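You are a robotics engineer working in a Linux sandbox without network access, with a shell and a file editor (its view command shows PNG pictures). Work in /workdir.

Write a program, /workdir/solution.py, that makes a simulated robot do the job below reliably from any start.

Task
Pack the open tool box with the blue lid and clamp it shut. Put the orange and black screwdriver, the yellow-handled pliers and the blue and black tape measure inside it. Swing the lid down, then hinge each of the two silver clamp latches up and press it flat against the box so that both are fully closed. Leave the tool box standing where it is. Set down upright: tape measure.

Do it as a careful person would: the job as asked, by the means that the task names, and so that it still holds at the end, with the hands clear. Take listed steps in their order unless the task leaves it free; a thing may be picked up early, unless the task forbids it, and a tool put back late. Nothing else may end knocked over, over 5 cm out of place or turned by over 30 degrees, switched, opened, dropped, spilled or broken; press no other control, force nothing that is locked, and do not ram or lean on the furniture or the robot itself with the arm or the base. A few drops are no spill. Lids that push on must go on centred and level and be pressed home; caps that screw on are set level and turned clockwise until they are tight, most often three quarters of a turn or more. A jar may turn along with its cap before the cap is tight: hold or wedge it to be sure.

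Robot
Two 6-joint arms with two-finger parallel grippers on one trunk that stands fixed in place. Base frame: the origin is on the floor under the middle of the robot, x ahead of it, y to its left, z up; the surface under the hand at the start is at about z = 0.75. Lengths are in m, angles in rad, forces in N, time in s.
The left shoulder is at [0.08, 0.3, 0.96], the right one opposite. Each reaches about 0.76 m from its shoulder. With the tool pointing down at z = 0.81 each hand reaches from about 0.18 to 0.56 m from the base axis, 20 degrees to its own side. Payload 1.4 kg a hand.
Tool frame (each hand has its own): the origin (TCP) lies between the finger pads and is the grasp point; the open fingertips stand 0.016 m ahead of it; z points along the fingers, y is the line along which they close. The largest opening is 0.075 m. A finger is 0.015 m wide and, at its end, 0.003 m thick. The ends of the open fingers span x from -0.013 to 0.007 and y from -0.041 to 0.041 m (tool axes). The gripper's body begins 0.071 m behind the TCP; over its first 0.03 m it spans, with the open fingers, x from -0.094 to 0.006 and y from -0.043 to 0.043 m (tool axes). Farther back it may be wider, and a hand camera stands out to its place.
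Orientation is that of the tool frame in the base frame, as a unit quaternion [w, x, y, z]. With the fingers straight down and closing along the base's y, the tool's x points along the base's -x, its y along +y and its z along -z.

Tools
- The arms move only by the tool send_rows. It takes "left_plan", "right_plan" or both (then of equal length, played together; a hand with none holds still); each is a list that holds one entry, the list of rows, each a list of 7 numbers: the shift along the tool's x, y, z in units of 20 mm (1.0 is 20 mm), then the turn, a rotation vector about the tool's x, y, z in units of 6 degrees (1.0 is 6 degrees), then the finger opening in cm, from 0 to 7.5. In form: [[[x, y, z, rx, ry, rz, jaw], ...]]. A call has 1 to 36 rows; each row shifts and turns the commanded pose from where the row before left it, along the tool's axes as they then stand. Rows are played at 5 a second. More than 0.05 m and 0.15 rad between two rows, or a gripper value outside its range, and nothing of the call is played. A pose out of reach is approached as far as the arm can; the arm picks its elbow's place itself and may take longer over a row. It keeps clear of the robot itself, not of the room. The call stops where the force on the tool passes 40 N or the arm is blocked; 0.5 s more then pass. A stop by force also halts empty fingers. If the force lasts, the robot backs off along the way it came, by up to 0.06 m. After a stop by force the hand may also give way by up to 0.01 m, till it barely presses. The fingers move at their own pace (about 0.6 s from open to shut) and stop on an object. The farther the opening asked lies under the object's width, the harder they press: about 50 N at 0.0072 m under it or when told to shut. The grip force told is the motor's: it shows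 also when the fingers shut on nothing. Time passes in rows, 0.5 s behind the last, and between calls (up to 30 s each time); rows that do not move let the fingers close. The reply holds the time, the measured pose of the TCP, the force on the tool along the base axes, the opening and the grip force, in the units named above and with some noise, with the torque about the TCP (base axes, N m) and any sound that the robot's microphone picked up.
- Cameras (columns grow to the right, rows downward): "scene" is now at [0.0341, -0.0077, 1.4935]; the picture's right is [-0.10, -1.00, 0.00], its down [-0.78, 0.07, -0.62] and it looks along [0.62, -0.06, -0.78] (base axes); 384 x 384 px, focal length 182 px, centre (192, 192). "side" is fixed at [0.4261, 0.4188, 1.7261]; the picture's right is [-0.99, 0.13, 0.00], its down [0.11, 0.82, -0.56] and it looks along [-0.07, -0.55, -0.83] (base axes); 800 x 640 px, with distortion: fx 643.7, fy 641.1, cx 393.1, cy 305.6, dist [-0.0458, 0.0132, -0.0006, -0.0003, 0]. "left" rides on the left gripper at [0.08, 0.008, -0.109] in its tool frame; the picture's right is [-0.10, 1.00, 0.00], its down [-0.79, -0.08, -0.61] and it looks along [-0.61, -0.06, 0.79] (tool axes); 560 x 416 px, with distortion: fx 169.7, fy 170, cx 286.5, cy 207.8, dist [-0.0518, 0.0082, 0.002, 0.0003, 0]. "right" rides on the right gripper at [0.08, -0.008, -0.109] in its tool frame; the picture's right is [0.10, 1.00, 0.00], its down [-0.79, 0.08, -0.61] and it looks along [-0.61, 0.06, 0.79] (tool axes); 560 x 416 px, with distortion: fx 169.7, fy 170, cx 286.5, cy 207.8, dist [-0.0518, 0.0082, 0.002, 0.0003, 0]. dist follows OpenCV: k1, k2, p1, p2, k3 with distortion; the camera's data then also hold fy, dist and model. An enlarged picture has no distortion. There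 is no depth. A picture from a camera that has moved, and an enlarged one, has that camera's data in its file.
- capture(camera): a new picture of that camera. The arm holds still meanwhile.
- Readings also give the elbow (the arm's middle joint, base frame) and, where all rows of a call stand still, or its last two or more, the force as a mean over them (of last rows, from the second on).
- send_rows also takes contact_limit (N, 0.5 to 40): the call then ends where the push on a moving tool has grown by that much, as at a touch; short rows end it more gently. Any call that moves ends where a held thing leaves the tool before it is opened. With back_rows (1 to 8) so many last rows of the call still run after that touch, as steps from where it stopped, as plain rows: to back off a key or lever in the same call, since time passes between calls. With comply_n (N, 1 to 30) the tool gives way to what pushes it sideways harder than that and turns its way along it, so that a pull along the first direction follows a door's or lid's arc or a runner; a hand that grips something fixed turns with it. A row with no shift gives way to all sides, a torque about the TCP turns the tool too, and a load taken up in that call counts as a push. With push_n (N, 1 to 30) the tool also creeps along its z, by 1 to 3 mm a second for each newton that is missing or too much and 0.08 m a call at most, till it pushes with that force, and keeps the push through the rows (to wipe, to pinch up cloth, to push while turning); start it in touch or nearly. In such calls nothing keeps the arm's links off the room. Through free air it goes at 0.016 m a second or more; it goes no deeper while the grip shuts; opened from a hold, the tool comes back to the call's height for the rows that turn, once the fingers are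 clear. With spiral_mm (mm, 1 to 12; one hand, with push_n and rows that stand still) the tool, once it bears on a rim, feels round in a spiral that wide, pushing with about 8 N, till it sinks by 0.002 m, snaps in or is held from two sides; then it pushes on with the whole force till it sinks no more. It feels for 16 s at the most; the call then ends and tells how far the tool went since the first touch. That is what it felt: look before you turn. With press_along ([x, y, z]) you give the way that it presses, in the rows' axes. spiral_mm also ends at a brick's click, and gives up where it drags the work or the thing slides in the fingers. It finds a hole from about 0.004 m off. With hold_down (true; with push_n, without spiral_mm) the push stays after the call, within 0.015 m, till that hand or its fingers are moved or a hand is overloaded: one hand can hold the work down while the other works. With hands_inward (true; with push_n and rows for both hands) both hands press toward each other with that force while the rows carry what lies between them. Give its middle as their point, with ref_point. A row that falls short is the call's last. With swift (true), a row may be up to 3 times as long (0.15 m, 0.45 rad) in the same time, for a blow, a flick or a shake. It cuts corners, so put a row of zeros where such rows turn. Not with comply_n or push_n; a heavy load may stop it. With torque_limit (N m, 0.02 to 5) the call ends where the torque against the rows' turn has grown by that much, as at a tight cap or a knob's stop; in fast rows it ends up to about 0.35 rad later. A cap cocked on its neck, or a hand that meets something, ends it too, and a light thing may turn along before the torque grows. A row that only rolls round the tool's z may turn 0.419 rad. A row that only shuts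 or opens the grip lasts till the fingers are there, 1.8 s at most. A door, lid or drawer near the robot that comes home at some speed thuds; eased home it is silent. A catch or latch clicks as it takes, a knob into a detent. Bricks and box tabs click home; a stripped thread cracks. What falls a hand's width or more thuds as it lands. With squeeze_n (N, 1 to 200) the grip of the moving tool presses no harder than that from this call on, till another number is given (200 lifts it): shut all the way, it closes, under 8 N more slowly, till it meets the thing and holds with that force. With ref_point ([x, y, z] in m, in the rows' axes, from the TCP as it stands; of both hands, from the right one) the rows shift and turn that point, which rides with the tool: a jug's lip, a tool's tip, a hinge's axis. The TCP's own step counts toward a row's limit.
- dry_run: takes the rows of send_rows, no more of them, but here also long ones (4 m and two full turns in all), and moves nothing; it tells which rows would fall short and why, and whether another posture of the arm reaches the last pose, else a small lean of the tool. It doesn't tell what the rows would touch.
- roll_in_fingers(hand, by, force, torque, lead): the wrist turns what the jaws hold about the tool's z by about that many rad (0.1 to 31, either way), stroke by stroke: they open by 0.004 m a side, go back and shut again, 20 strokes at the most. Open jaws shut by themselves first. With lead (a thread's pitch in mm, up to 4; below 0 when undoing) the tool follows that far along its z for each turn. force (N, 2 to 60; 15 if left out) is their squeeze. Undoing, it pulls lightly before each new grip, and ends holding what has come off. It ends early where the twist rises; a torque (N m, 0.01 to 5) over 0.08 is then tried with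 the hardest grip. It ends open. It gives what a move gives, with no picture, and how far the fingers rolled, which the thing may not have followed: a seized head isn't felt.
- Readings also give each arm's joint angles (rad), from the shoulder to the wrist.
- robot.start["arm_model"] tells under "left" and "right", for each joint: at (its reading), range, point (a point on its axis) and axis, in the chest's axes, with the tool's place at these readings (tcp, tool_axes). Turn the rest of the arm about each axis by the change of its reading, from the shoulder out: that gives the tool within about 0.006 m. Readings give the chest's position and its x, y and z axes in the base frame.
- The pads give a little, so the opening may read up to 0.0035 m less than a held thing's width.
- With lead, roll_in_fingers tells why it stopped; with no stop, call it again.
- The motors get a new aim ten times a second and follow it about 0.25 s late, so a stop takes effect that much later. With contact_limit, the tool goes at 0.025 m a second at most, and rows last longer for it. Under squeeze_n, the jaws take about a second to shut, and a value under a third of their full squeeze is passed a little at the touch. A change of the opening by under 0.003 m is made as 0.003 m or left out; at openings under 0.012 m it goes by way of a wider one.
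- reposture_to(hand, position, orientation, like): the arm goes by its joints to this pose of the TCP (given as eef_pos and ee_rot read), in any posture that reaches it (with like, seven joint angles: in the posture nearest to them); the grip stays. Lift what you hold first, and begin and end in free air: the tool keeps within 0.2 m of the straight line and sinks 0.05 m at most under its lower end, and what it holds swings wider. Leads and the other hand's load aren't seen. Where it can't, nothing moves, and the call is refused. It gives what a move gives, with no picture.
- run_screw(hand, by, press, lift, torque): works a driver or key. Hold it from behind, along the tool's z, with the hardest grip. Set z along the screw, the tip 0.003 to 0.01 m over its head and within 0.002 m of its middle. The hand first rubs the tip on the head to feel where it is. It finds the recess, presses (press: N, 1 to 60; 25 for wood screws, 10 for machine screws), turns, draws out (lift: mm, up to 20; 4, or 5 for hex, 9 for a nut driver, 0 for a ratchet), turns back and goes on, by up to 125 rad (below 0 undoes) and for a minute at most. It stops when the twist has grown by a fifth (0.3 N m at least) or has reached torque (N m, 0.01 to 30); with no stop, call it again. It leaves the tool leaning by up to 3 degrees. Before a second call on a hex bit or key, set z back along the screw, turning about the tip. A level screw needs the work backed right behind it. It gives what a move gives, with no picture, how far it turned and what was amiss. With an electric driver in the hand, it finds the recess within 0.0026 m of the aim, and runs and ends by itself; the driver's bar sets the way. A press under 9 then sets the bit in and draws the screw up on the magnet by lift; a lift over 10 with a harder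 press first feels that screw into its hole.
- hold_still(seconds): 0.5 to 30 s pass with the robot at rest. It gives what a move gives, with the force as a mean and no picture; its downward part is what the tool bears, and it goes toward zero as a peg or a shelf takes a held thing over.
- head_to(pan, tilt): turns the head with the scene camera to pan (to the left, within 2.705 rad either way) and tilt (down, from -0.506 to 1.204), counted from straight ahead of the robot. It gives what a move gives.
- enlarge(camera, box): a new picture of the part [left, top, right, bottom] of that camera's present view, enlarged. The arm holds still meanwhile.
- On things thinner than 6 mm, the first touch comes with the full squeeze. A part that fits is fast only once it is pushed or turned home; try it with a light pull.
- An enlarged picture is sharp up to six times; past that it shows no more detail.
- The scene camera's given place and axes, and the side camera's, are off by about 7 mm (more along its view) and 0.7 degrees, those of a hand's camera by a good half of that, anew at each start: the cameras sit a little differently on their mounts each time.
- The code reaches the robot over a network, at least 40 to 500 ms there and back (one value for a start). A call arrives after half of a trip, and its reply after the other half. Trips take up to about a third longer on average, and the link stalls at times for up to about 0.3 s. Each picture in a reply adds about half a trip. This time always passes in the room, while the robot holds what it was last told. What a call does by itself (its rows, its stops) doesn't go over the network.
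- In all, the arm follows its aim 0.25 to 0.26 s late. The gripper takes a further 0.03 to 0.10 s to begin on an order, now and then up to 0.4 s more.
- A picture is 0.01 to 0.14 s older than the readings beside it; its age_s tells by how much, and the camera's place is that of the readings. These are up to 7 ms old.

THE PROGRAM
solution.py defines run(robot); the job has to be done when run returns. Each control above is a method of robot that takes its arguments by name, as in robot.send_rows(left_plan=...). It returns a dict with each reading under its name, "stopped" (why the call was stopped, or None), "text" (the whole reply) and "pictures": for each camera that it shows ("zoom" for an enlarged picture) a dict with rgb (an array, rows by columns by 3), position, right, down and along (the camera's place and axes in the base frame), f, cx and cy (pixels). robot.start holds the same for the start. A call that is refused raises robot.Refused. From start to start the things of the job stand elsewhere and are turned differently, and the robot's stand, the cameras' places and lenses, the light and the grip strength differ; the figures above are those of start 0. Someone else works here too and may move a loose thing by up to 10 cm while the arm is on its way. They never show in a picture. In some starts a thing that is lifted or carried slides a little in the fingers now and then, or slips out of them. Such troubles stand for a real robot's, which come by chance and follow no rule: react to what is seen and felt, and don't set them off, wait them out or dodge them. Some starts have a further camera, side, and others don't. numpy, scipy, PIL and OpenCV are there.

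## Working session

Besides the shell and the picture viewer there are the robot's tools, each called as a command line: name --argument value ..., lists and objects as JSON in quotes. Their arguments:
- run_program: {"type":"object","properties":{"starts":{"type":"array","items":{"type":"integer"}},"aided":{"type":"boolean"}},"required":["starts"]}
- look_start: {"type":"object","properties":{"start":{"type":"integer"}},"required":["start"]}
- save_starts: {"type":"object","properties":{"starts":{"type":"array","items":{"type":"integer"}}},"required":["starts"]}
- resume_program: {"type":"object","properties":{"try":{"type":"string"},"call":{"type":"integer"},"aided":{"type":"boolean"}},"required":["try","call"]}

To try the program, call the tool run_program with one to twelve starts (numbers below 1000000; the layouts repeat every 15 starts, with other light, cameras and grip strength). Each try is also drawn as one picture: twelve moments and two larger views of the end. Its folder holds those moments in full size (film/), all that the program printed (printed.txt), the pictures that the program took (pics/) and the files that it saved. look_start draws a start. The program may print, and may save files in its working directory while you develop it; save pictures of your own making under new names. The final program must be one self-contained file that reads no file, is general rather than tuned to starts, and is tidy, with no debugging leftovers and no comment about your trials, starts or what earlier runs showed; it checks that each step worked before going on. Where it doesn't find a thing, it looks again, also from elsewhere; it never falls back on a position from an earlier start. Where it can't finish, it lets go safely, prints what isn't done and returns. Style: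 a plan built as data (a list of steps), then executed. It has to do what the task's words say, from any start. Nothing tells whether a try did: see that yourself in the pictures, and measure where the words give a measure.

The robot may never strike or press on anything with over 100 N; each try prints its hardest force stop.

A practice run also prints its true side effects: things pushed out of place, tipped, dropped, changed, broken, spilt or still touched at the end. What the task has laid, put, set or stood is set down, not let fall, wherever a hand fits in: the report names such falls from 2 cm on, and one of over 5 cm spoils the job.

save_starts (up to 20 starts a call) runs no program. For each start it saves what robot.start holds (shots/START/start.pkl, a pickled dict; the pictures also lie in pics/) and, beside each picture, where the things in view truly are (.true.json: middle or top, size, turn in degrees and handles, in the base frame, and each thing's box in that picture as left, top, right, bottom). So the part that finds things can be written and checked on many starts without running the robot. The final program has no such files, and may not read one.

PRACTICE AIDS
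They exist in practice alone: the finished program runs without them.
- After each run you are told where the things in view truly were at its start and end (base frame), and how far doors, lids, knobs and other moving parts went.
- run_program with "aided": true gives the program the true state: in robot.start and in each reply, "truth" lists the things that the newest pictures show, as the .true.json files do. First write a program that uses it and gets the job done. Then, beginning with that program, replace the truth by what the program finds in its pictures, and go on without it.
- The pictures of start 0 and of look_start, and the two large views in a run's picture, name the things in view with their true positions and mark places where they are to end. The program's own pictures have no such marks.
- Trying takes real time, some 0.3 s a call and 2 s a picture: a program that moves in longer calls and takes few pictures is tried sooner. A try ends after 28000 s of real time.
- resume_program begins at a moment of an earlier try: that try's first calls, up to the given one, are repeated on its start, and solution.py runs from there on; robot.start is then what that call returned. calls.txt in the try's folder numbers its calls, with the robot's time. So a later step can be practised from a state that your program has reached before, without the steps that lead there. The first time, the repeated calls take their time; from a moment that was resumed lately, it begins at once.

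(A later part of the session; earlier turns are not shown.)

```bash
cd /workdir; cp -r parts src/parts_v4; cat parts/30_vision.py; cat debug.py; cat lg.sh; cat off.py; cat t.py
```

```text
# ---------------------------------------------------------------------------------------------
# Vision: the outlines of coloured models are fitted to the edges in a picture.
# ---------------------------------------------------------------------------------------------

ON_TABLE = (0.03, 0.03, 0, 0, 0, 0.4)


def ramp(value, low, high):
    return np.clip((value - low) / (high - low), 0, 1)


class Picture:
    """A picture with its camera, and maps of how far each pixel has each colour."""

    def __init__(self, data, camera=None):
        axes = np.column_stack([data[key] for key in ('right', 'down', 'along')])
        self.camera = facing(data['position'], axes[:, 2], axes[:, 0]) if camera is None else camera
        self.focal = np.array([data['f'], data.get('fy', data['f'])])
        self.centre = np.array([data['cx'], data['cy']]) - 0.5
        self.distortion = np.array(data.get('dist', np.zeros(5)), float)
        self.size = np.array(data['rgb'].shape[1::-1])
        rgb = cv2.GaussianBlur(np.asarray(data['rgb'], np.float32), (0, 0), 0.7)
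        light = rgb.mean(axis=2)
        greyish = np.ptp(rgb, axis=2) < 0.3 * light
        self.rgb = rgb / np.median(rgb[greyish & (light >= np.percentile(light[greyish], 85))], axis=0)
        red, green, blue = np.moveaxis(np.log(self.rgb + 0.06), 2, 0)
        light = self.rgb.mean(axis=2)
        bluish, warm = ramp(blue - red, 0.15, 0.4), ramp(red - blue, 0.25, 0.55) * ramp(light, 0.1, 0.25)
        plain, hue = (1 - bluish) * (1 - warm), np.arctan2(green - blue, red - green) / DEG
        self.maps = {'blue': bluish,
                     'azure': bluish * ramp(np.abs(hue + 110), 22, 12),
                     'yellow': warm * ramp(np.abs(hue - 80), 22, 14),
                     'orange': warm * ramp(np.abs(hue - 39), 20, 13),
                     'dark': plain * ramp(light, 0.55, 0.3),
                     'light': plain * ramp(light, 0.3, 0.55)}

    @property
    def eye(self):
        return self.camera[:3, 3]

    def pixels(self, points):
        """Where points of the room show. Points far out of view get a pixel outside the picture."""
        x, y, z = np.moveaxis((points - self.eye) @ self.camera[:3, :3], -1, 0)
        hidden = 2.4 * z < np.hypot(x, y) + 0.01
        x, y = x / np.where(hidden, 1, z), y / np.where(hidden, 1, z)
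        k1, k2, p1, p2, k3 = self.distortion
        r2 = x * x + y * y
        gain = 1 + r2 * (k1 + r2 * (k2 + r2 * k3))
        bent = np.stack([x * gain + 2 * p1 * x * y + p2 * (r2 + 2 * x * x),
                         y * gain + 2 * p2 * x * y + p1 * (r2 + 2 * y * y)], axis=-1)
        return np.where(hidden[..., None], -1e4, self.centre + self.focal * bent)

    def points_at(self, pixels, height):
        """The points at a given height that show at these pixels."""
        flat = cv2.undistortPoints(((pixels - self.centre) / self.focal)[:, None], np.eye(3), self.distortion)
        rays = np.column_stack([flat[:, 0], np.ones(len(pixels))]) @ self.camera[:3, :3].T
        return self.eye + rays * (height - self.eye[2]) / np.minimum(rays[:, 2:], -1e-3)

    def across(self, frame, points, ways):
        """The pixels of points on a model's outline, and the outline's normals there."""
        pixels = self.pixels(carry(frame, points))
        along = unit(self.pixels(carry(frame, points + 1e-5 * ways)) - pixels + 1e-12)
        return pixels, along[:, ::-1] * [-1, 1]

    def shows(self, pixels):
        return np.all((pixels > 3) & (pixels < self.size - 4), axis=-1)

    @staticmethod
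    def read(image, pixels):
        return cv2.remap(image, pixels.astype(np.float32), None, cv2.INTER_LINEAR, borderMode=cv2.BORDER_REPLICATE)

    def edges(self, pixels, normals, colour, reach):
        """How far along each normal the colour ends, and how clear that edge is (0 to 1).

        Where the colour goes on all the way, as with black before black, the clarity is not a number.
        """
        gap = 5
        offsets = np.arange(-2 * reach - gap, 2 * reach + gap + 1) / 2
        track = pixels[:, None] + offsets[:, None] * normals[:, None]
        share, rgb = self.read(self.maps[colour], track), self.read(self.rgb, track)
        ending = np.clip(share[:, :-2 * gap] - share[:, 2 * gap:], 0, 1)
        contrast = np.linalg.norm(rgb[:, gap + 1:1 - gap] - rgb[:, gap - 1:-1 - gap], axis=2)
        offsets = offsets[gap:-gap]
        merit = ending * contrast * np.exp(-0.7 * (offsets / reach) ** 2)
        best = merit.argmax(axis=1)
        peak = (np.abs(np.arange(len(offsets)) - best[:, None]) <= 2) * merit ** 2 + 1e-15
        clarity = np.where(share.min(axis=1) > 0.6, np.nan, ending[np.arange(len(best)), best])
        return peak @ offsets / peak.sum(axis=1), clarity


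def in_sight(eye, points, screens):
    seen = np.ones(len(points), bool)
    for screen in screens:
        seen &= screen.entry(eye, points) > 1
    return seen


def visible_outline(picture, solids, frame, screens, spacing):
    """Yields (solid, points, ways) for the stretches of a model's outline that the camera sees."""
    eye = carry(inverse(frame), picture.eye)[0]
    for solid in solids:
        if solid.colour is None:
            continue
        points, ways = solid.outline(eye, spacing)
        seen = picture.shows(picture.pixels(carry(frame, points)))
        beyond = points + 1.5 / picture.focal[0] * np.cross(points - eye, ways)
        entries = np.array([np.full(len(points), 1e9) if other is solid else other.entry(eye, beyond) for other in solids])
        alike = np.array([other is not solid and other.colour in (solid.colour, None) for other in solids])
        seen &= (entries.min(axis=0) > 0.97) & ~alike[entries.argmin(axis=0)]
        seen &= in_sight(picture.eye, carry(frame, points), screens)
        if seen.any():
            yield solid, points[seen], ways[seen]


def contrast(picture, solids, frame):
    """How far edges between any colours bear out a model's outline (0 to 1). This serves for shiny metal."""
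    stretches = [picture.across(frame, points, ways)
                 for _, points, ways in visible_outline(picture, solids, frame, (), 2 / picture.focal[0])]
    if not stretches:
        return 0.0
    pixels, normals = np.concatenate(stretches, axis=1)
    shifts = np.mgrid[-3:4, -3:4].reshape(2, -1).T
    outer, inner = (np.log(picture.read(picture.rgb, pixels + way + shifts[:, None]) + 0.06)
                    for way in (normals, -normals))
    steps = ramp(np.linalg.norm(outer - inner, axis=2), 0.03, 0.2)
    return np.max(steps.mean(axis=1) - 0.005 * dot(shifts, shifts))


class Fit:
    """A model's pose, fitted to the edges in a picture.

    slack: how far the pose may be off, as shifts along and turns about the pivot's axes (the room's,
    if there is no pivot). reach: how far from the guess edges are looked for.
    support: the share of the visible outline that the picture bears out.
    """

    def __init__(self, picture, solids, guess, slack, screens=(), pivot=None, reach=0.02):
        self.picture, self.pose, self.support, self.count = picture, guess, 0.0, 0
        corners = carry(guess, np.vstack([solid.corners for solid in solids]))
        distance = np.linalg.norm(corners - picture.eye, axis=1).mean()
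        spacing = np.clip(np.ptp(corners, axis=0).max() / distance / 40, 2 / picture.focal[0], 0.03)
        pivot = pose(guess[:3, 3]) if pivot is None else pivot

        def poses(amounts):
            return pivot @ nudged(np.eye(4), *np.split(amounts * slack, 2, axis=-1)) @ inverse(pivot) @ guess

        amounts = np.zeros(6)
        for span in np.geomspace(max(reach / distance * picture.focal[0], 3), 3, 7).round().astype(int):
            self.match(solids, screens, spacing, span)
            if len(self.points) < 8:
                return
            for _ in range(3):
                misses = self.misses(poses(amounts + np.vstack([np.zeros(6), 1e-3 * np.eye(6)])))
                slopes, miss = (misses[1:] - misses[0]).T / 1e-3, misses[0]
                scale, prior = span / 3, len(miss) / 25
                weight = self.clarity / (1 + (miss / scale) ** 2) ** 2 / scale ** 2 * (np.abs(slopes).max(axis=1) < 1e3)
                amounts -= np.linalg.solve(slopes.T * weight @ slopes + prior * np.eye(6),
                                           slopes.T @ (weight * miss) + prior * amounts)
            self.pose = poses(amounts)
        self.count = len(miss)
        self.support = np.mean((np.abs(miss) < max(1.5, 0.0015 / distance * picture.focal[0])) & (self.clarity > 0.3))

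    @property
    def merit(self):
        return self.support * np.sqrt(self.count)

    def match(self, solids, screens, spacing, span):
        """Pairs points of the outline with the edges that lie across them, at most span pixels away."""
        picture, rows = self.picture, [np.zeros((0, 7))]
        for solid, points, ways in visible_outline(picture, solids, self.pose, screens, spacing):
            pixels, normals = picture.across(self.pose, points, ways)
            offsets, clarity = picture.edges(pixels, normals, solid.colour, span)
            rows.append(np.column_stack([points, normals, dot(pixels, normals) + offsets, clarity])[np.isfinite(clarity)])
        rows = np.vstack(rows)
        self.points, self.normals, self.edges, self.clarity = rows[:, :3], rows[:, 3:5], rows[:, 5], rows[:, 6]

    def misses(self, frame):
        """By how many pixels the paired points miss their edges with the model at a pose."""
        return dot(self.picture.pixels(carry(frame, self.points)), self.normals) - self.edges


def best_of(fits, least=0.0):
    """The fit of most merit among those with a least merit, if there is one."""
    return max((fit for fit in fits if fit.merit >= least), key=lambda fit: fit.merit, default=None)


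def best_fit(picture, solids, guesses, slack, screens=(), pivot=None, reach=0.02):
    """The fit with the most support from several guesses, polished."""
    best = best_of(Fit(picture, solids, guess, slack, screens, pivot, reach) for guess in guesses)
    return Fit(picture, solids, best.pose, slack, screens, pivot, reach / 2)


def search_picture(picture, solids, mark, ground, allowed, screens):
    """Fits of a model that rests on the ground, one for each patch of its mark's colour.

    allowed(points) tells where the model's parts may lie.
    """
    colour, middle = mark
    rows, columns = np.nonzero(picture.maps[colour] > 0.6)
    if len(rows) < 8:
        return []
    pixels = np.column_stack([columns, rows])[::1 + len(rows) // 3000].astype(float)
    points = picture.points_at(pixels, ground + middle[2])
    points = points[allowed(points) & in_sight(picture.eye, points, screens)]
    size = np.ptp(np.vstack([solid.corners for solid in solids if solid.colour == colour]), axis=0).max()
    parts = np.array([solid.corners.mean(axis=0) for solid in solids])
    fits = []
    while len(points) >= 8 and len(fits) < 4:
        seeds = points[::1 + len(points) // 100]
        near = np.linalg.norm(points - seeds[:, None], axis=2) < size
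        patch = near[near.sum(axis=1).argmax()]
        guesses = pose(points[patch].mean(axis=0)) @ turn(Z, np.arange(12) * 30 * DEG) @ pose(-np.array(middle))
        tries = [Fit(picture, solids, guess, ON_TABLE, screens, reach=size / 4) for guess in guesses]
        best = best_of(fit for fit in tries if allowed(carry(fit.pose, parts)).all())
        if best:
            fits.append(Fit(picture, solids, best.pose, ON_TABLE, screens, reach=size / 8))
        points = points[~patch]
    return fits


# ======================= development only =======================
import pickle as _pk, sys as _sys, time as _time
np.set_printoptions(precision=4, suppress=True, linewidth=200)
_D = dict(n=0, truth={}, clock=0)
def _mm(a, b):
    s, r = difference(a, b); return 'mm %s deg %s' % ((s * 1e3).round(1), (r / DEG).round(1))
def _truth(name, key='centre'):
    return _D['truth'].get((name, key))
def _tbox():
    t = _truth('tool box', 'top')
    lid = _truth('tool box lid')
    if lid is None: return None
    ax = np.array(lid['axis']); yaw = np.arctan2(-ax[1], -ax[0])
    return pose([*lid['pivot'][:2], TABLE]) @ turn(Z, yaw) @ shift(y=-.102)
def _state():
    o = []
    B = _tbox()
    if B is None: return ''
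    o.append('box %s %.0f' % (B[:2, 3].round(3), heading(B) / DEG))
    for n in ('tool box lid', 'left tool box latch', 'right tool box latch'):
        if _truth(n): o.append('%.1f' % _truth(n)['now'])
    for n in ('cross screwdriver', 'pliers', 'tape measure'):
        t = _truth(n)
        if t: o.append('%s %s y%.0f t%.0f' % (n[:4], (carry(inverse(B), t['centre'])[0] * 1e3).round().astype(int), wrap(t['yaw'] * DEG - heading(B)) / DEG, t['tilt']))
    return ' | '.join(o)
class _Proxy:
    def __init__(s, r): s.r, s.start, s.Refused = r, r.start, r.Refused; s.note(r.start)
    def note(s, rep):
        _D['clock'] = rep.get('clock', _D['clock'])
        tr = rep.get('truth') or []
        for t in (tr['things'] if isinstance(tr, dict) else tr):
            _D['truth'][t['name'], 'top' if 'top' in t else 'centre'] = t
    def __getattr__(s, name):
        def call(**k):
            rep = getattr(s.r, name)(**k); s.note(rep); _D['calls'] = _D.get('calls', 0) + 1
            if name == 'capture' or name == 'enlarge' and k['box'][2] - k['box'][0] > 70: _D['pic'] = next(iter(rep['pictures'].values()))
            if name == 'capture' and k['camera'] == 'scene': _D['whole'] = Picture(_D['pic'])
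            if name == 'send_rows':
                odd = [l for l in rep['text'].splitlines() if not l.startswith(('left_', 'right_', 'clock', 'chest', 'head'))]
                odd = [l for l in odd if l.strip() and 'rows played' not in l and 'stops so far' not in l]
                if odd and any(w in ' '.join(odd) for w in ('heard', 'reach', 'stop', 'short', 'clear', 'itself')): _log('TEXT', ' / '.join(l for l in odd if 'joints allow' not in l)[:200])
            return rep
        return call
def _wrap(cls, name, after=None, before=None):
    old = getattr(cls, name) if isinstance(cls, type) else cls[name]
    def new(*a, **k):
        if before: before(*a, **k)
        r = old(*a, **k)
        if after: after(r, *a, **k)
        return r
    if isinstance(cls, type): setattr(cls, name, new)
    else: cls[name] = new
def _keep(tag, **k):
    _D['n'] += 1; name = '%03d_%s.pkl' % (_D['n'], tag)
    _pk.dump(dict(pic=_D['pic'], truth=dict(_D['truth']), **k), open(name, 'wb')); return name
_LOG = open('log.txt', 'w')
def _log(*a): print('[%d %.0fs]' % (_D.get('calls', 0), _D['clock']), *a, file=_LOG, flush=True)
_print = print
def print(*a, **k):
    _print(*a, **k)
    if 'file' not in k: _print('>>', *a, file=_LOG, flush=True)
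def _S(job): return dict(box=job.scene.box, lid=job.scene.lid, latches=dict(job.scene.latches), places={t.name: b.pose for t, b in job.scene.bodies.items()}, shapes={t.name: t.shapes.index(b.shape) for t, b in job.scene.bodies.items()})
def _A(arm): return dict(side=arm.side, tool=arm.pose, reading=arm.reading, opening=arm.opening, mount=arm.calibration.mount, amounts=arm.calibration.amounts, load=arm.load and (_D['thing'].name, _D['thing'].shapes.index(arm.load.shape), arm.load.pose))
def _fit_done(r, *a, **k): _D['fit'] = r
_wrap(globals(), 'best_fit', _fit_done)
_wrap(globals(), 'best_of', lambda r, *a, **k: _D.update(best=r))
_wrap(Fit, '__init__', lambda r, fit, *a, **k: _D.update(last=fit))
def _inhand(arm):
    if not arm.load: return ''
    th, T = _D['thing'], _D['T']; t = _truth({'screwdriver': 'cross screwdriver'}.get(th.name, th.name))
    if not t: return ''
    exp = _tbox() @ inverse(_D['job'].scene.box) @ arm.pose @ arm.load.pose; mid = {'screwdriver': (.056, 0, .0155), 'pliers': (0, 0, .008), 'tape measure': (0, 0, .033)}[th.name]
    return 'INHAND off %s tilt %.0f vs %.0f yaw %.0f vs %.0f' % (((carry(inverse(exp), t['centre'])[0] - mid) * 1e3).round(), t['tilt'], np.arccos(exp[2, 2].clip(-1, 1)) / DEG, t['yaw'], heading(exp) / DEG)
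def _sight(pic, arm, solids, frame, screens=()):
    f = _D['last']
    _log(_keep('sight', camera=pic.camera, **_A(arm), **_S(_D['job'])), arm.side, 'sup %.2f n %d' % (f.support, f.count), 'err', (arm.error[0] * 1e3).round(1), (arm.error[1] / DEG).round(1), _inhand(arm))
def _presight(arm, *a, **k): _D['was'] = arm.pose
_wrap(Arm, 'sight', _sight)
def _learnt(r, arm, *a):
    f, n, c = _D['fit'], _D['last'], arm.calibration
    _log(_keep('learn', camera=arm.pose @ c.mount, **_A(arm), **_S(_D['job'])), arm.side, r, 'sup %.2f n %d fing %.2f n %d' % (f.support, f.count, n.support, n.count), 'chg', _mm(_D['was'], arm.pose), 'base', (c.base * 1e3).round(), 'off', (c.offsets / DEG).round(1), 'mnt', ((c.mount - arm.mount)[:3, 3] * 1e3).round(1))
_wrap(Arm, 'learn', _learnt, _presight)
def _rel(p): l = inverse(_D['job'].scene.box) @ p; return '%s y%.0f' % ((l[:3, 3] * 1e3).round().astype(int), heading(l) / DEG)
def _found(r, scene, thing, picture, screens):
    f = _D['best']; _log('  find', thing.name, r, f and 'sup %.2f n %d' % (f.support, f.count), r and (thing.shapes.index(scene.bodies[thing].shape), _rel(scene.bodies[thing].pose)))
_wrap(Scene, 'find', _found)
def _followed(r, scene, thing, picture, screens):
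    f = _D['best']; _log('  follow', r, 'sup %.2f n %d' % (f.support, f.count), thing.shapes.index(scene.bodies[thing].shape), _rel(f.pose))
_wrap(Scene, 'follow', _followed)
_wrap(Scene, 'look', lambda r, scene, screens: _log(_keep('scene', camera=scene.picture.camera, hands=[_A(a) for a in _D['job'].arms], **_S(_D['job'])), 'box', scene.box[:2, 3].round(3), '%.1f lid %.0f latches %.1f %.1f' % (heading(scene.box) / DEG, scene.lid / DEG, scene.latches[-1] / DEG, scene.latches[1] / DEG), '\n      TRUE', _state()))
def _settled(r, arm, goal, *a, **k): _log('  settle', _mm(goal, arm.pose), 'lag', (arm.lag[0] * 1e3).round())
#_wrap(Arm, 'settle', _settled)
def _lowered(r, arm, goal, **k): _log('  lowered', _mm(goal, arm.pose), 'aim-read', ((arm.aim - arm.reading)[:3, 3] * 1e3).round(), 'F', arm.force, 'fz', _D['fz'][-11:])
_wrap(Arm, 'lower', _lowered, lambda *a, **k: _D.update(fz=[]))
_wrap(Arm, 'take', lambda r, arm, rep: _D.setdefault('fz', []).append(round(arm.force[2])))
_wrap(Arm, 'grip', lambda r, arm, opening, force=200, rows=3: _log('  grip', opening, force, '-> %.4f' % arm.opening))
def _planned(T, arms, thing, scene, *a): body = scene.bodies[thing]; _D.update(T=T, thing=thing); _log('PLAN', thing.name, 'grip', body.shape.grips.index(T.grip), T.arm.side, 'rating %.2f' % T.rating, 'z', T.grasp[:3, 2].round(2), 'y', T.grasp[:3, 1].round(2), 'rest', _rel(T.release @ T.load.pose))
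_wrap(globals(), 'plan_packing', _planned)
def _swept(r, arms, poses, choices, bounds, obstacles, opening):
    l = inverse(_D['job'].scene.box) @ r[1]; _log('SWEEP', r[0].side, 'rating %.2f' % r[0].rating(r[1], obstacles, opening).min(), 'z', l[0][:3, 2].round(2), l[-1][:3, 2].round(2), 'x', l[-1][:3, 0].round(2))
_wrap(globals(), 'plan_sweep', _swept)
def _plan(plan, job):
    for st in plan:
        def act(st=st, f=st.action): _log('=====', st.title); f()
        st.action = act
_wrap(globals(), 'build_plan', _plan)
def _played(r, arm, aims, **k):
    if _D.get('lid') and _tbox() is not None:
        l = inverse(_D['job'].scene.box) @ arm.pose; g = inverse(_D['job'].scene.box) @ arm.calibration.true(arm.aim)
        _log('   at', (l[:3, 3] * 1e3).round(), 'aim-read', (difference(arm.reading, arm.aim)[0] @ _tbox()[:3, :3] * 1e3).round(), (difference(arm.reading, arm.aim)[1] @ _tbox()[:3, :3] / DEG).round(), 'F', (arm.force @ _tbox()[:3, :3]).round(), _state()[:38])
_wrap(Arm, 'play', _played)
_wrap(Job, 'shut_lid', lambda *a: _D.update(lid=0), lambda *a: _D.update(lid=1))
def _init(r, job, robot): _D['job'] = job
_wrap(Job, '__init__', _init)
_run = run
def run(robot):
    _run(_Proxy(robot)); _log('END', _state())
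#!/bin/bash
# lg.sh run [width] [from-regex] : log without calibration noise
awk -v pat="===== ${3:-put the screw}" '$0~pat{p=1} p' runs/$1/log.txt | grep -v "grip 0.075\|find .* True" | cut -c1-${2:-200}
# offline harness: rebuild scene/arms from a *_scene.pkl
exec(open('/workdir/show.py').read().split("if __name__")[0].replace("# python3","#"))
for f in('50_arm','60_planning','70_scene','80_job'): exec(open('/workdir/parts/%s.py'%f).read())
class R0: start=start(0)
def tbox(d):
    lid=d['truth'][('tool box lid','centre')]; ax=np.array(lid['axis']); yaw=np.arctan2(-ax[1],-ax[0])
    return pose([*lid['pivot'][:2],TABLE])@turn(Z,yaw)@shift(y=-.102)
def rebuild(f):
    d,p=loadp(f); job=Job(R0); sc=job.scene; sc.box,sc.lid,sc.latches,sc.picture=d['box'],d['lid'],d['latches'],p
    sc.bodies={TN[n]:Body(TN[n].shapes[d.get('shapes',{}).get(n,0)],v) for n,v in d['places'].items()}
    for a,h in zip(job.arms,d['hands']):
        a.reading,a.opening,a.calibrated=h['reading'],h['opening'],True
        if 'amounts' in h: a.calibration.adopt(h['amounts'])
    return d,p,job
def rel(B,T): l=inverse(B)@T; return '%s y%.0f'%((l[:3,3]*1e3).round().astype(int),heading(l)/DEG)
# python3 t.py layout[:j4deg] ...   offline planner test on nominal places
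from off import *
SCREWDRIVER,PLIERS,TAPE=THINGS
rel0={SCREWDRIVER:shift(-.231,-.15)@turn(Z,-np.pi/2),PLIERS:shift(-.231,.194)@turn(Z,-np.pi/2),TAPE:shift(-.231,0)@turn(Z,-np.pi/2)}
def mkarms(j4=0,j6=0):
    arms=[Arm(R0,s) for s in('left','right')]
    for a in arms:
        a.calibrated=True; a.calibration.adopt(np.r_[.0037*j4,0,0,0,0,0,j4*DEG,0,j6*DEG,np.zeros(6)]/Calibration.SPREAD)
    return arms
def bare(B): return lambda p:(carry(inverse(B),p.reshape(-1,3))[:,0].reshape(p.shape[:-1])>-.33)*(p[...,0]>.13)*1.
def trial(arms,B,bodies,tag,things=THINGS,routes=True):
    for th in things:
      for n in range(3):
        obs=box_obstacles(B,LID_OPEN,{-1:LATCH_OPEN,1:LATCH_OPEN})+[o for t,b in bodies.items() if t is not th for o in body_obstacles(b)]
        b=bodies[th]
        t0=time.time(); sc=Scene(None); sc.box,sc.bodies,sc.bare=B,bodies,bare(B); T=plan_packing(arms,th,sc,THINGS[THINGS.index(th)+1:]); a=T.arm; G=b.pose@T.grip.spot@T.grasp
        o='%s %s g%d %s r %.2f c %.2f z %s y %s rest %s %.0fs'%(tag,th.name[:4],b.shape.grips.index(T.grip),a.side,T.rating,T.cost,T.grasp[:3,2].round(2),T.grasp[:3,1].round(2),rel(B,T.release@T.load.pose),time.time()-t0)
        for nm,p,q,w in(('in',a.rest,moved(G,.04*Z),T.grip.opening),('carry',moved(G,.04*Z),moved(T.release,.04*Z),T.grip.width),('out',moved(T.release,.04*Z),a.rest,T.grip.loose))[:3*routes]:
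            L=T.load if nm=='carry' else None
            try: path=route(a,p,q,obs,w,L); o+=' | m%.2f r%.0f'%(a.margin(path).min(),1e3*a.room(path,obs,w,L).min())
            except Trouble as e: o+=' | '+nm+' FAIL'
        print(o,flush=True); P=T.release@T.load.pose; S=P@T.grip.seat; inb=np.all(np.abs(carry(inverse(B),P[:3,3])[0,:2])<[.2,.1]); bodies[th]=Body(T.load.shape,shift(*S[:2,3],TABLE+WALL*inb)@turn(Z,heading(P))@shift(*-T.grip.seat[:2,3]))
        if inb: break
if __name__=='__main__':
  for arg in sys.argv[1:]:
    s,j4=(list(map(int,arg.split(':')))+[0])[:2]; B=planar(*LAY[s],-45)
    trial(mkarms(j4),B,{t:Body(t.shapes[0],B@r) for t,r in rel0.items()},arg)
```

```bash
cd /workdir; ls runs | tail -8; ./lg.sh 026_start18 210 "swing the lid"
```

```text
025_start21
025_start5
026_start11
026_start13
026_start15
026_start18
026_start20
026_start36
[232 489s] ===== swing the lid down
[232 489s] SWEEP left rating 1.48 z [ 0.92  0.01 -0.39] [ 0.84  0.31 -0.44] x [-0.38  0.92 -0.09]
[233 495s]    at [-245.  169.  301.] aim-read [ 0. -0. -2.] [-0.  0.  0.] F [-4. -4. -2.] box [ 0.622 -0.056] -45 | 105.0 | 90.0
[234 495s] 052_sight.pkl left sup 1.00 n 95 err [ 3.3 -5.1  0.1] [-0. -0. -0.] 
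[235 496s]    at [-246.  171.  297.] aim-read [-4. -2. -0.] [-0.  0. -0.] F [3. 2. 1.] box [ 0.622 -0.056] -45 | 105.0 | 90.0
[236 497s]    at [-247.  168.  293.] aim-read [-2. -2.  6.] [ 0. -0. -0.] F [ 1.  0. -1.] box [ 0.622 -0.056] -45 | 105.0 | 90.0
[237 498s]    at [-246.  167.  294.] aim-read [-0. -1. 10.] [ 1. -1. -0.] F [-3. -5. -3.] box [ 0.622 -0.056] -45 | 105.0 | 90.0
[238 498s]    at [-246.  169.  298.] aim-read [ 1. -2. 11.] [ 1. -1. -0.] F [-1. -2. -2.] box [ 0.622 -0.056] -45 | 105.0 | 90.0
[239 498s] 053_sight.pkl left sup 0.68 n 98 err [ 0.5 -3.6 -2. ] [-0.2  0.1 -0.1] 
[240 499s]    at [-243.  169.  307.] aim-read [ 1. -2.  3.] [0. 0. 0.] F [-5. -5. -4.] box [ 0.622 -0.056] -45 | 105.0 | 90.0
[241 500s]    at [-244.  168.  306.] aim-read [ 1. -1. -2.] [-0.  1.  0.] F [1. 2. 0.] box [ 0.622 -0.056] -45 | 105.0 | 90.0
[242 501s]    at [-244.  168.  302.] aim-read [ 1. -1. -4.] [-0.  1. -0.] F [-0. -0.  1.] box [ 0.622 -0.056] -45 | 105.0 | 90.0
[243 502s]    at [-245.  168.  301.] aim-read [ 1. -1. -5.] [-1.  1. -0.] F [-0. -1.  1.] box [ 0.622 -0.056] -45 | 105.0 | 90.0
[244 503s]    at [-200.  167.  276.] aim-read [ 2.  0. -0.] [-0. -0.  0.] F [-6. -5. -2.] box [ 0.622 -0.056] -45 | 105.0 | 90.0
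[245 504s]    at [-198.  169.  279.] aim-read [ 2. -0.  0.] [ 0. -0. -0.] F [-3. -3. -0.] box [ 0.622 -0.056] -45 | 105.0 | 90.0
[246 512s]    at [-184.  -45.  185.] aim-read [ 7. -1.  5.] [ 0. -2. -1.] F [-3. -1.  2.] box [ 0.624 -0.057] -45 | 13.0 | 90.0 
[247 513s]    at [-184.  -45.  182.] aim-read [ 6. -2.  4.] [-0. -2. -1.] F [-3. -2.  1.] box [ 0.625 -0.057] -45 | 11.8 | 90.0 
[248 514s]    at [-183.  -45.  180.] aim-read [ 6. -3.  3.] [-0. -2. -1.] F [-4. -1.  4.] box [ 0.624 -0.058] -45 | 10.9 | 90.0 
[249 514s]    at [-183.  -47.  176.] aim-read [ 5. -1.  3.] [-0. -1. -0.] F [-4. -0.  4.] box [ 0.626 -0.058] -45 | 9.5 | 90.0 |
[250 515s]    at [-182.  -47.  174.] aim-read [ 5. -2.  2.] [-0. -1. -0.] F [-3. -1.  2.] box [ 0.625 -0.058] -45 | 8.4 | 90.0 |
[251 516s]    at [-182.  -48.  171.] aim-read [ 5. -3.  1.] [-1. -1. -0.] F [-2. -1. -1.] box [ 0.626 -0.058] -45 | 7.2 | 90.0 |
[252 517s]    at [-182.  -50.  167.] aim-read [ 5. -1.  1.] [-1. -1. -0.] F [-7. -0.  2.] box [ 0.626 -0.058] -45 | 6.0 | 90.0 |
[253 520s] TEXT heard: thud
[253 520s]    at [-216.  -62.  163.] aim-read [ 1. -2.  4.] [-0. -1.  0.] F [ 4.  1. -1.] box [ 0.625 -0.058] -45 | -0.0 | 90.0 
[254 522s]    at [-251.  -75.  185.] aim-read [-2. -2.  2.] [-0.  0.  0.] F [ 4.  1. -1.] box [ 0.625 -0.058] -45 | -0.0 | 90.0 
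[259 530s] 054_scene.pkl box [ 0.611 -0.051] -45.2 lid 0 latches 90.0 90.0 
      TRUE box [ 0.625 -0.058] -45 | -0.0 | 90.0 | 90.0 | cros [14 41 19] y-20 t0 | plie [11 -6 12] y171 t1 | tape [-129  -25   37] y-179 t1
[259 530s] ===== hinge the left latch up
[259 530s] SWEEP right rating 1.61 z [-0.    0.64 -0.76] [-0.    0.71 -0.71] x [ 0.   -0.71 -0.71]
[261 535s] 055_sight.pkl right sup 0.72 n 119 err [-0.1 -1.9 -1.5] [-0.1 -0.1 -0.1] 
[266 539s] 056_sight.pkl right sup 0.65 n 136 err [-0.3 -2.1 -2.4] [-0.1 -0.  -0.1] 
[268 545s]   grip 0 6 -> 0.0400
[276 554s]   grip 0.064 200 -> 0.0641
[282 563s] 057_scene.pkl box [ 0.61  -0.052] -45.2 lid 0 latches 15.0 90.0 
      TRUE box [ 0.625 -0.058] -45 | -0.0 | 16.1 | 90.0 | cros [13 40 19] y-20 t0 | plie [11 -7 12] y171 t1 | tape [-129  -26   37] y-180 t1
[282 563s] ===== press the left latch flat
[282 563s] SWEEP right rating 2.48 z [-0.    0.87 -0.5 ] [-0.    0.82 -0.57] x [-1.  0.  0.]
[284 569s] 058_sight.pkl right sup 0.76 n 99 err [ 1.7  1.1 -2.2] [-0.2 -0.2 -0. ] 
[286 570s] 059_sight.pkl right sup 0.76 n 96 err [ 1.7  1.3 -2.4] [-0.2 -0.1 -0. ] 
[293 579s]   grip 0 8 -> 0.0619
[294 581s]   grip 0 14 -> 0.0612
[295 582s]   grip 0 20 -> 0.0608
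[296 584s] TEXT heard: click
[296 584s]   grip 0 26 -> 0.0583
[303 595s] 060_scene.pkl box [ 0.61  -0.052] -45.2 lid 0 latches 0.0 90.0 
      TRUE box [ 0.625 -0.058] -45 | -0.0 | 0.0 | 90.0 | cros [13 40 19] y-20 t0 | plie [11 -7 12] y171 t1 | tape [-130  -25   37] y-180 t1
[303 595s] ===== hinge the right latch up
[303 595s] SWEEP right rating 1.62 z [-0.    0.64 -0.77] [-0.    0.71 -0.71] x [ 0.   -0.71 -0.71]
[305 601s] 061_sight.pkl right sup 0.83 n 121 err [ 1.6  0.5 -1.7] [-0.1 -0.2 -0.1] 
[308 603s] 062_sight.pkl right sup 0.81 n 133 err [ 1.8 -0.1 -1.3] [-0.1 -0.2 -0.1] 
[315 612s]   grip 0 6 -> 0.0400
[325 624s] TEXT right hand out of reach, approached as far as the arm can: row 1 (row 1: the arm can't take that pose from this posture; short by 0.0 m and 0.052 rad)
[326 625s]   grip 0.064 200 -> 0.0641
>> While trying to hinge the right latch up: the right arm stopped: out of reach.
[332 633s] 063_scene.pkl box [ 0.607 -0.052] -46.0 lid 0 latches 0.0 12.5 
      TRUE box [ 0.623 -0.059] -46 | -0.0 | 0.0 | 12.4 | cros [13 41 19] y-20 t0 | plie [10 -7 12] y171 t1 | tape [-130  -25   37] y-179 t1
[332 633s] ===== press the right latch flat
[332 633s] SWEEP right rating 3.00 z [-0.    0.87 -0.5 ] [-0.    0.82 -0.57] x [-1.  0.  0.]
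[334 639s] 064_sight.pkl right sup 0.62 n 102 err [ 2.1  1.  -0.4] [ 0.1 -0.  -0.2] 
[339 642s] 065_sight.pkl right sup 0.75 n 102 err [ 1.8  3.  -0.4] [-0.  -0.  -0.1] 
[348 654s]   grip 0 8 -> 0.0619
[349 655s]   grip 0 14 -> 0.0619
[350 657s] TEXT heard: click
[350 657s]   grip 0 20 -> 0.0583
[357 667s] 066_scene.pkl box [ 0.608 -0.052] -45.9 lid 0 latches 0.0 0.0 
      TRUE box [ 0.623 -0.059] -46 | -0.0 | 0.0 | 0.0 | cros [13 41 19] y-20 t0 | plie [10 -7 12] y171 t1 | tape [-130  -24   37] y-179 t1
>> The tool box is packed and clamped shut.
[357 667s] END box [ 0.623 -0.059] -46 | -0.0 | 0.0 | 0.0 | cros [13 41 19] y-20 t0 | plie [10 -7 12] y171 t1 | tape [-130  -24   37] y-179 t1
```

```bash
cd /workdir; for s in 11 13 15 18 36 20; do echo "== $s"; grep -h "PLAN\|>>\|left the tool\|thud" runs/026_start$s/log.txt | cut -c1-170; done; cat show.py | head -40
```

```text
== 11
[47 139s] PLAN screwdriver grip 0 right rating 1.31 z [-0.6  -0.11 -0.79] y [ 0.06 -0.99  0.09] rest [106  45   5] y-178
[65 175s] TEXT stopped in row 10 (right hand): the held thing left the tool; the commanded pose is now the measured one
>> While trying to put the screwdriver in the box: the right hand lost what it held.
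[70 186s] PLAN screwdriver grip 0 right rating 1.10 z [-0.31  0.4  -0.86] y [-0.38 -0.88 -0.28] rest [-23  52   5] y-14
[109 247s] PLAN pliers grip 1 left rating 0.60 z [-0.08  0.12 -0.99] y [-0.01 -0.99 -0.12] rest [-248 -225    0] y130
[146 334s] PLAN pliers grip 0 right rating 0.65 z [-0.31  0.01 -0.95] y [0.01 1.   0.  ] rest [  4 -20   5] y171
[184 399s] PLAN tape measure grip 0 right rating 1.13 z [-0.24  0.33 -0.91] y [-0.   -0.94 -0.34] rest [-121  -28    4] y-92
[235 487s] TEXT heard: thud
>> The tool box is packed and clamped shut.
== 13
[49 166s] PLAN screwdriver grip 0 right rating 1.35 z [-0.57 -0.14 -0.81] y [ 0.1  -0.99  0.1 ] rest [102  48   5] y-178
>> While trying to put the screwdriver in the box: the hand does not find the screwdriver in the place expected.
[57 196s] PLAN screwdriver grip 0 right rating 1.36 z [ 0.35 -0.07 -0.93] y [ 0.03 -1.    0.09] rest [-17  38   5] y0
>> While trying to put the screwdriver in the box: something is in the way of the screwdriver.
[112 295s] PLAN screwdriver grip 0 right rating 1.30 z [ 0.41 -0.1  -0.91] y [-0.07 -0.99  0.08] rest [-16  29   5] y1
[147 371s] PLAN pliers grip 2 left rating 0.54 z [-0.13  0.26 -0.96] y [ 0.01 -0.97 -0.26] rest [-190 -199    5] y175
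[184 469s] PLAN pliers grip 0 right rating 0.36 z [-0.29 -0.01 -0.96] y [-0.01  1.   -0.01] rest [ 78 -13   6] y179
[221 570s] PLAN tape measure grip 0 left rating 1.11 z [-0.3   0.33 -0.9 ] y [-0.   -0.94 -0.34] rest [-133  -12    4] y-179
>> While trying to put the tape measure in the box: something is in the way of the tape measure.
[276 673s] PLAN tape measure grip 0 left rating 1.33 z [-0.38  0.21 -0.9 ] y [-0.   -0.97 -0.23] rest [-126  -19    4] y179
[319 772s] TEXT heard: thud
>> The tool box is packed and clamped shut.
== 15
[48 163s] PLAN screwdriver grip 0 right rating 1.20 z [-0.61 -0.33 -0.72] y [ 0.32 -0.93  0.16] rest [106  37   4] y172
[83 233s] PLAN pliers grip 2 left rating 1.32 z [-0.2   0.22 -0.95] y [-0.05 -0.98 -0.21] rest [-254 -149    0] y142
[104 295s] TEXT heard: thud, thud / stopped in row 14 (left hand): the held thing left the tool; the commanded pose is now the measured one
>> While trying to put the pliers in the box: the left hand lost what it held.
>> While trying to put the pliers in the box: no camera shows the pliers.
>> While trying to put the pliers in the box: no camera shows the pliers.
>> While trying to put the pliers in the box: no camera shows the pliers.
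>> While trying to put the pliers in the box: no camera shows the pliers.
>> While trying to put the pliers in the box: no camera shows the pliers.
>> While trying to put the pliers in the box: no camera shows the pliers.
>> While trying to put the pliers in the box: no camera shows the pliers.
>> Not done: put the pliers in the box; set the pliers down there by hand; put the tape measure in the box; set the tape measure down there by hand; swing the lid down; h
== 18
[51 151s] PLAN screwdriver grip 0 right rating 1.20 z [-0.11  0.25 -0.96] y [ 0.42 -0.86 -0.28] rest [-40  56   5] y-10
[93 213s] PLAN pliers grip 2 left rating 0.54 z [-0.23  0.28 -0.93] y [-0.04 -0.96 -0.28] rest [-232 -224    0] y-78
[112 260s] TEXT stopped in row 7 (left hand): the held thing left the tool; the commanded pose is now the measured one
>> While trying to put the pliers in the box: the left hand lost what it held.
[117 270s] PLAN pliers grip 2 left rating 0.55 z [-0.19  0.28 -0.94] y [ 0.01 -0.96 -0.29] rest [-168 -289    0] y-81
[157 353s] PLAN pliers grip 0 left rating 0.59 z [ 0.7   0.1  -0.71] y [-0.14  0.99  0.  ] rest [  0 -31   4] y-0
>> While trying to put the pliers in the box: the hand does not find the pliers in the place expected.
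[165 380s] PLAN pliers grip 0 right rating 0.50 z [-0.53 -0.05 -0.85] y [ 0.    1.   -0.07] rest [  3 -19   9] y165
[201 438s] PLAN tape measure grip 0 left rating 0.97 z [-0.36  0.32 -0.88] y [-0.   -0.94 -0.34] rest [-136  -29    4] y-180
[211 461s] TEXT stopped in row 2 (left hand): the held thing left the tool; the commanded pose is now the measured one
[253 520s] TEXT heard: thud
>> While trying to hinge the right latch up: the right arm stopped: out of reach.
>> The tool box is packed and clamped shut.
== 36
[46 135s] PLAN screwdriver grip 0 right rating 0.37 z [-0.61 -0.37 -0.7 ] y [ 0.43 -0.9   0.1 ] rest [102  32   4] y177
>> While trying to put the screwdriver in the box: the hand does not find the screwdriver in the place expected.
[54 169s] PLAN screwdriver grip 0 right rating 0.44 z [-0.57 -0.44 -0.7 ] y [ 0.46 -0.87  0.18] rest [102  47   5] y-177
[86 230s] PLAN pliers grip 1 left rating 0.77 z [ 0.45  0.13 -0.88] y [-0.17  0.98  0.05] rest [-135 -214    6] y-51
[107 287s] TEXT stopped in row 4 (left hand): the held thing left the tool; the commanded pose is now the measured one
>> While trying to put the pliers in the box: the left hand lost what it held.
[112 299s] PLAN pliers grip 2 right rating 0.63 z [-0.54  0.37 -0.75] y [-0.16 -0.93 -0.34] rest [  13 -319    2] y151
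[147 385s] PLAN pliers grip 0 right rating 1.20 z [-0.02 -0.01 -1.  ] y [-0.02 -1.    0.01] rest [ 31 -19   4] y-16
[183 450s] PLAN tape measure grip 0 right rating 1.16 z [ 0.    0.34 -0.94] y [-0.   -0.94 -0.34] rest [-135  -11    4] y-177
[272 605s] TEXT heard: click / stopped in row 3 (right hand): the held thing left the tool; the commanded pose is now the measured one
>> The tool box is packed and clamped shut.
== 20
[49 148s] PLAN screwdriver grip 0 right rating 1.23 z [-0.63 -0.08 -0.77] y [-0.07 -0.99  0.16] rest [62 40  5] y173
[82 204s] PLAN pliers grip 1 left rating 0.83 z [-0.26  0.24 -0.94] y [ 0.   -0.97 -0.25] rest [-247 -285    1] y156
[122 280s] PLAN pliers grip 0 right rating 0.77 z [ 0.48  0.06 -0.87] y [ 0.09 -1.   -0.02] rest [  8 -16   7] y-12
[159 344s] PLAN tape measure grip 0 right rating 1.02 z [-0.32  0.32 -0.89] y [-0.   -0.94 -0.34] rest [-120  -36    4] y-90
[212 431s] TEXT heard: thud
>> The tool box is packed and clamped shut.
# python3 show.py out cols k file.pkl...   overlays of believed models
from dev import *
TN={t.name:t for t in THINGS}
def loadp(f):
    d=pickle.load(open(f,'rb')); p=Picture(d['pic'],d.get('camera')); return d,p
def overlay(f,k):
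    d,p=loadp(f); im=canvas(p,k,.5)
    if 'box' in d:
        sc=hand_screens(d['tool'],d['opening']) if 'tool' in d else []
        draw(im,p,tool_box(d['lid'],d['latches']),d['box'],k,screens=sc)
        for n,pl in d['places'].items(): draw(im,p,TN[n].shapes[d.get('shapes',{}).get(n,0)].solids,pl,k,(0,255,0),sc)
    if 'tool' in d:
        p.camera=d['tool']@d['mount']; draw(im,p,fingers(d['opening']),d['tool'],k,(255,0,255))
    cv2.putText(im,f.split('/')[-1][:-4],(5,16),0,.6,(0,0,255),2); return im
if __name__=='__main__':
    cv2.imwrite(sys.argv[1],stack([overlay(f,float(sys.argv[3])) for f in sys.argv[4:]],int(sys.argv[2])))
```

```bash
cd /workdir; ls runs/026_start15 runs/026_start15/film | head -70 | tr '\n' ' '; cat runs/026_start15/printed.txt | tail -5 | cut -c1-400; cat start0/pics/000_scene.true.json 2>/dev/null | head -c 3000
```

```text
runs/026_start15: 001_scene.pkl 002_scene.pkl 003_scene.pkl 004_learn.pkl 005_learn.pkl 006_learn.pkl 007_learn.pkl 008_learn.pkl 009_learn.pkl 010_learn.pkl 011_scene.pkl 012_scene.pkl 013_learn.pkl 014_learn.pkl 015_learn.pkl 016_learn.pkl 017_learn.pkl 018_learn.pkl 019_learn.pkl 020_scene.pkl 021_scene.pkl 022_sight.pkl 023_sight.pkl 024_sight.pkl 025_sight.pkl 026_sight.pkl 027_scene.pkl 028_sight.pkl 029_sight.pkl 030_sight.pkl 031_scene.pkl 032_sight.pkl 033_sight.pkl 034_sight.pkl 035_sight.pkl 036_sight.pkl 037_sight.pkl 038_sight.pkl 039_sight.pkl 040_sight.pkl 041_sight.pkl 042_scene.pkl 043_sight.pkl 044_sight.pkl 045_sight.pkl 046_sight.pkl 047_sight.pkl 048_sight.pkl 049_sight.pkl 050_sight.pkl 051_sight.pkl 052_sight.pkl 053_scene.pkl 054_sight.pkl 055_sight.pkl 056_sight.pkl 057_sight.pkl 058_sight.pkl 059_sight.pkl 060_sight.pkl 061_sight.pkl 062_sight.pkl 063_sight.pkl 064_scene.pkl 065_sight.pkl 066_sight.pkl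 067_sight.pkl 068_sight.pkl 069_sight.pkl While trying to put the pliers in the box: no camera shows the pliers.
While trying to put the pliers in the box: no camera shows the pliers.
While trying to put the pliers in the box: no camera shows the pliers.
While trying to put the pliers in the box: no camera shows the pliers.
Not done: put the pliers in the box; set the pliers down there by hand; put the tape measure in the box; set the tape measure down there by hand; swing the lid down; hinge the left latch up; press the left latch flat; hinge the right latch up; press the right latch flat.
```

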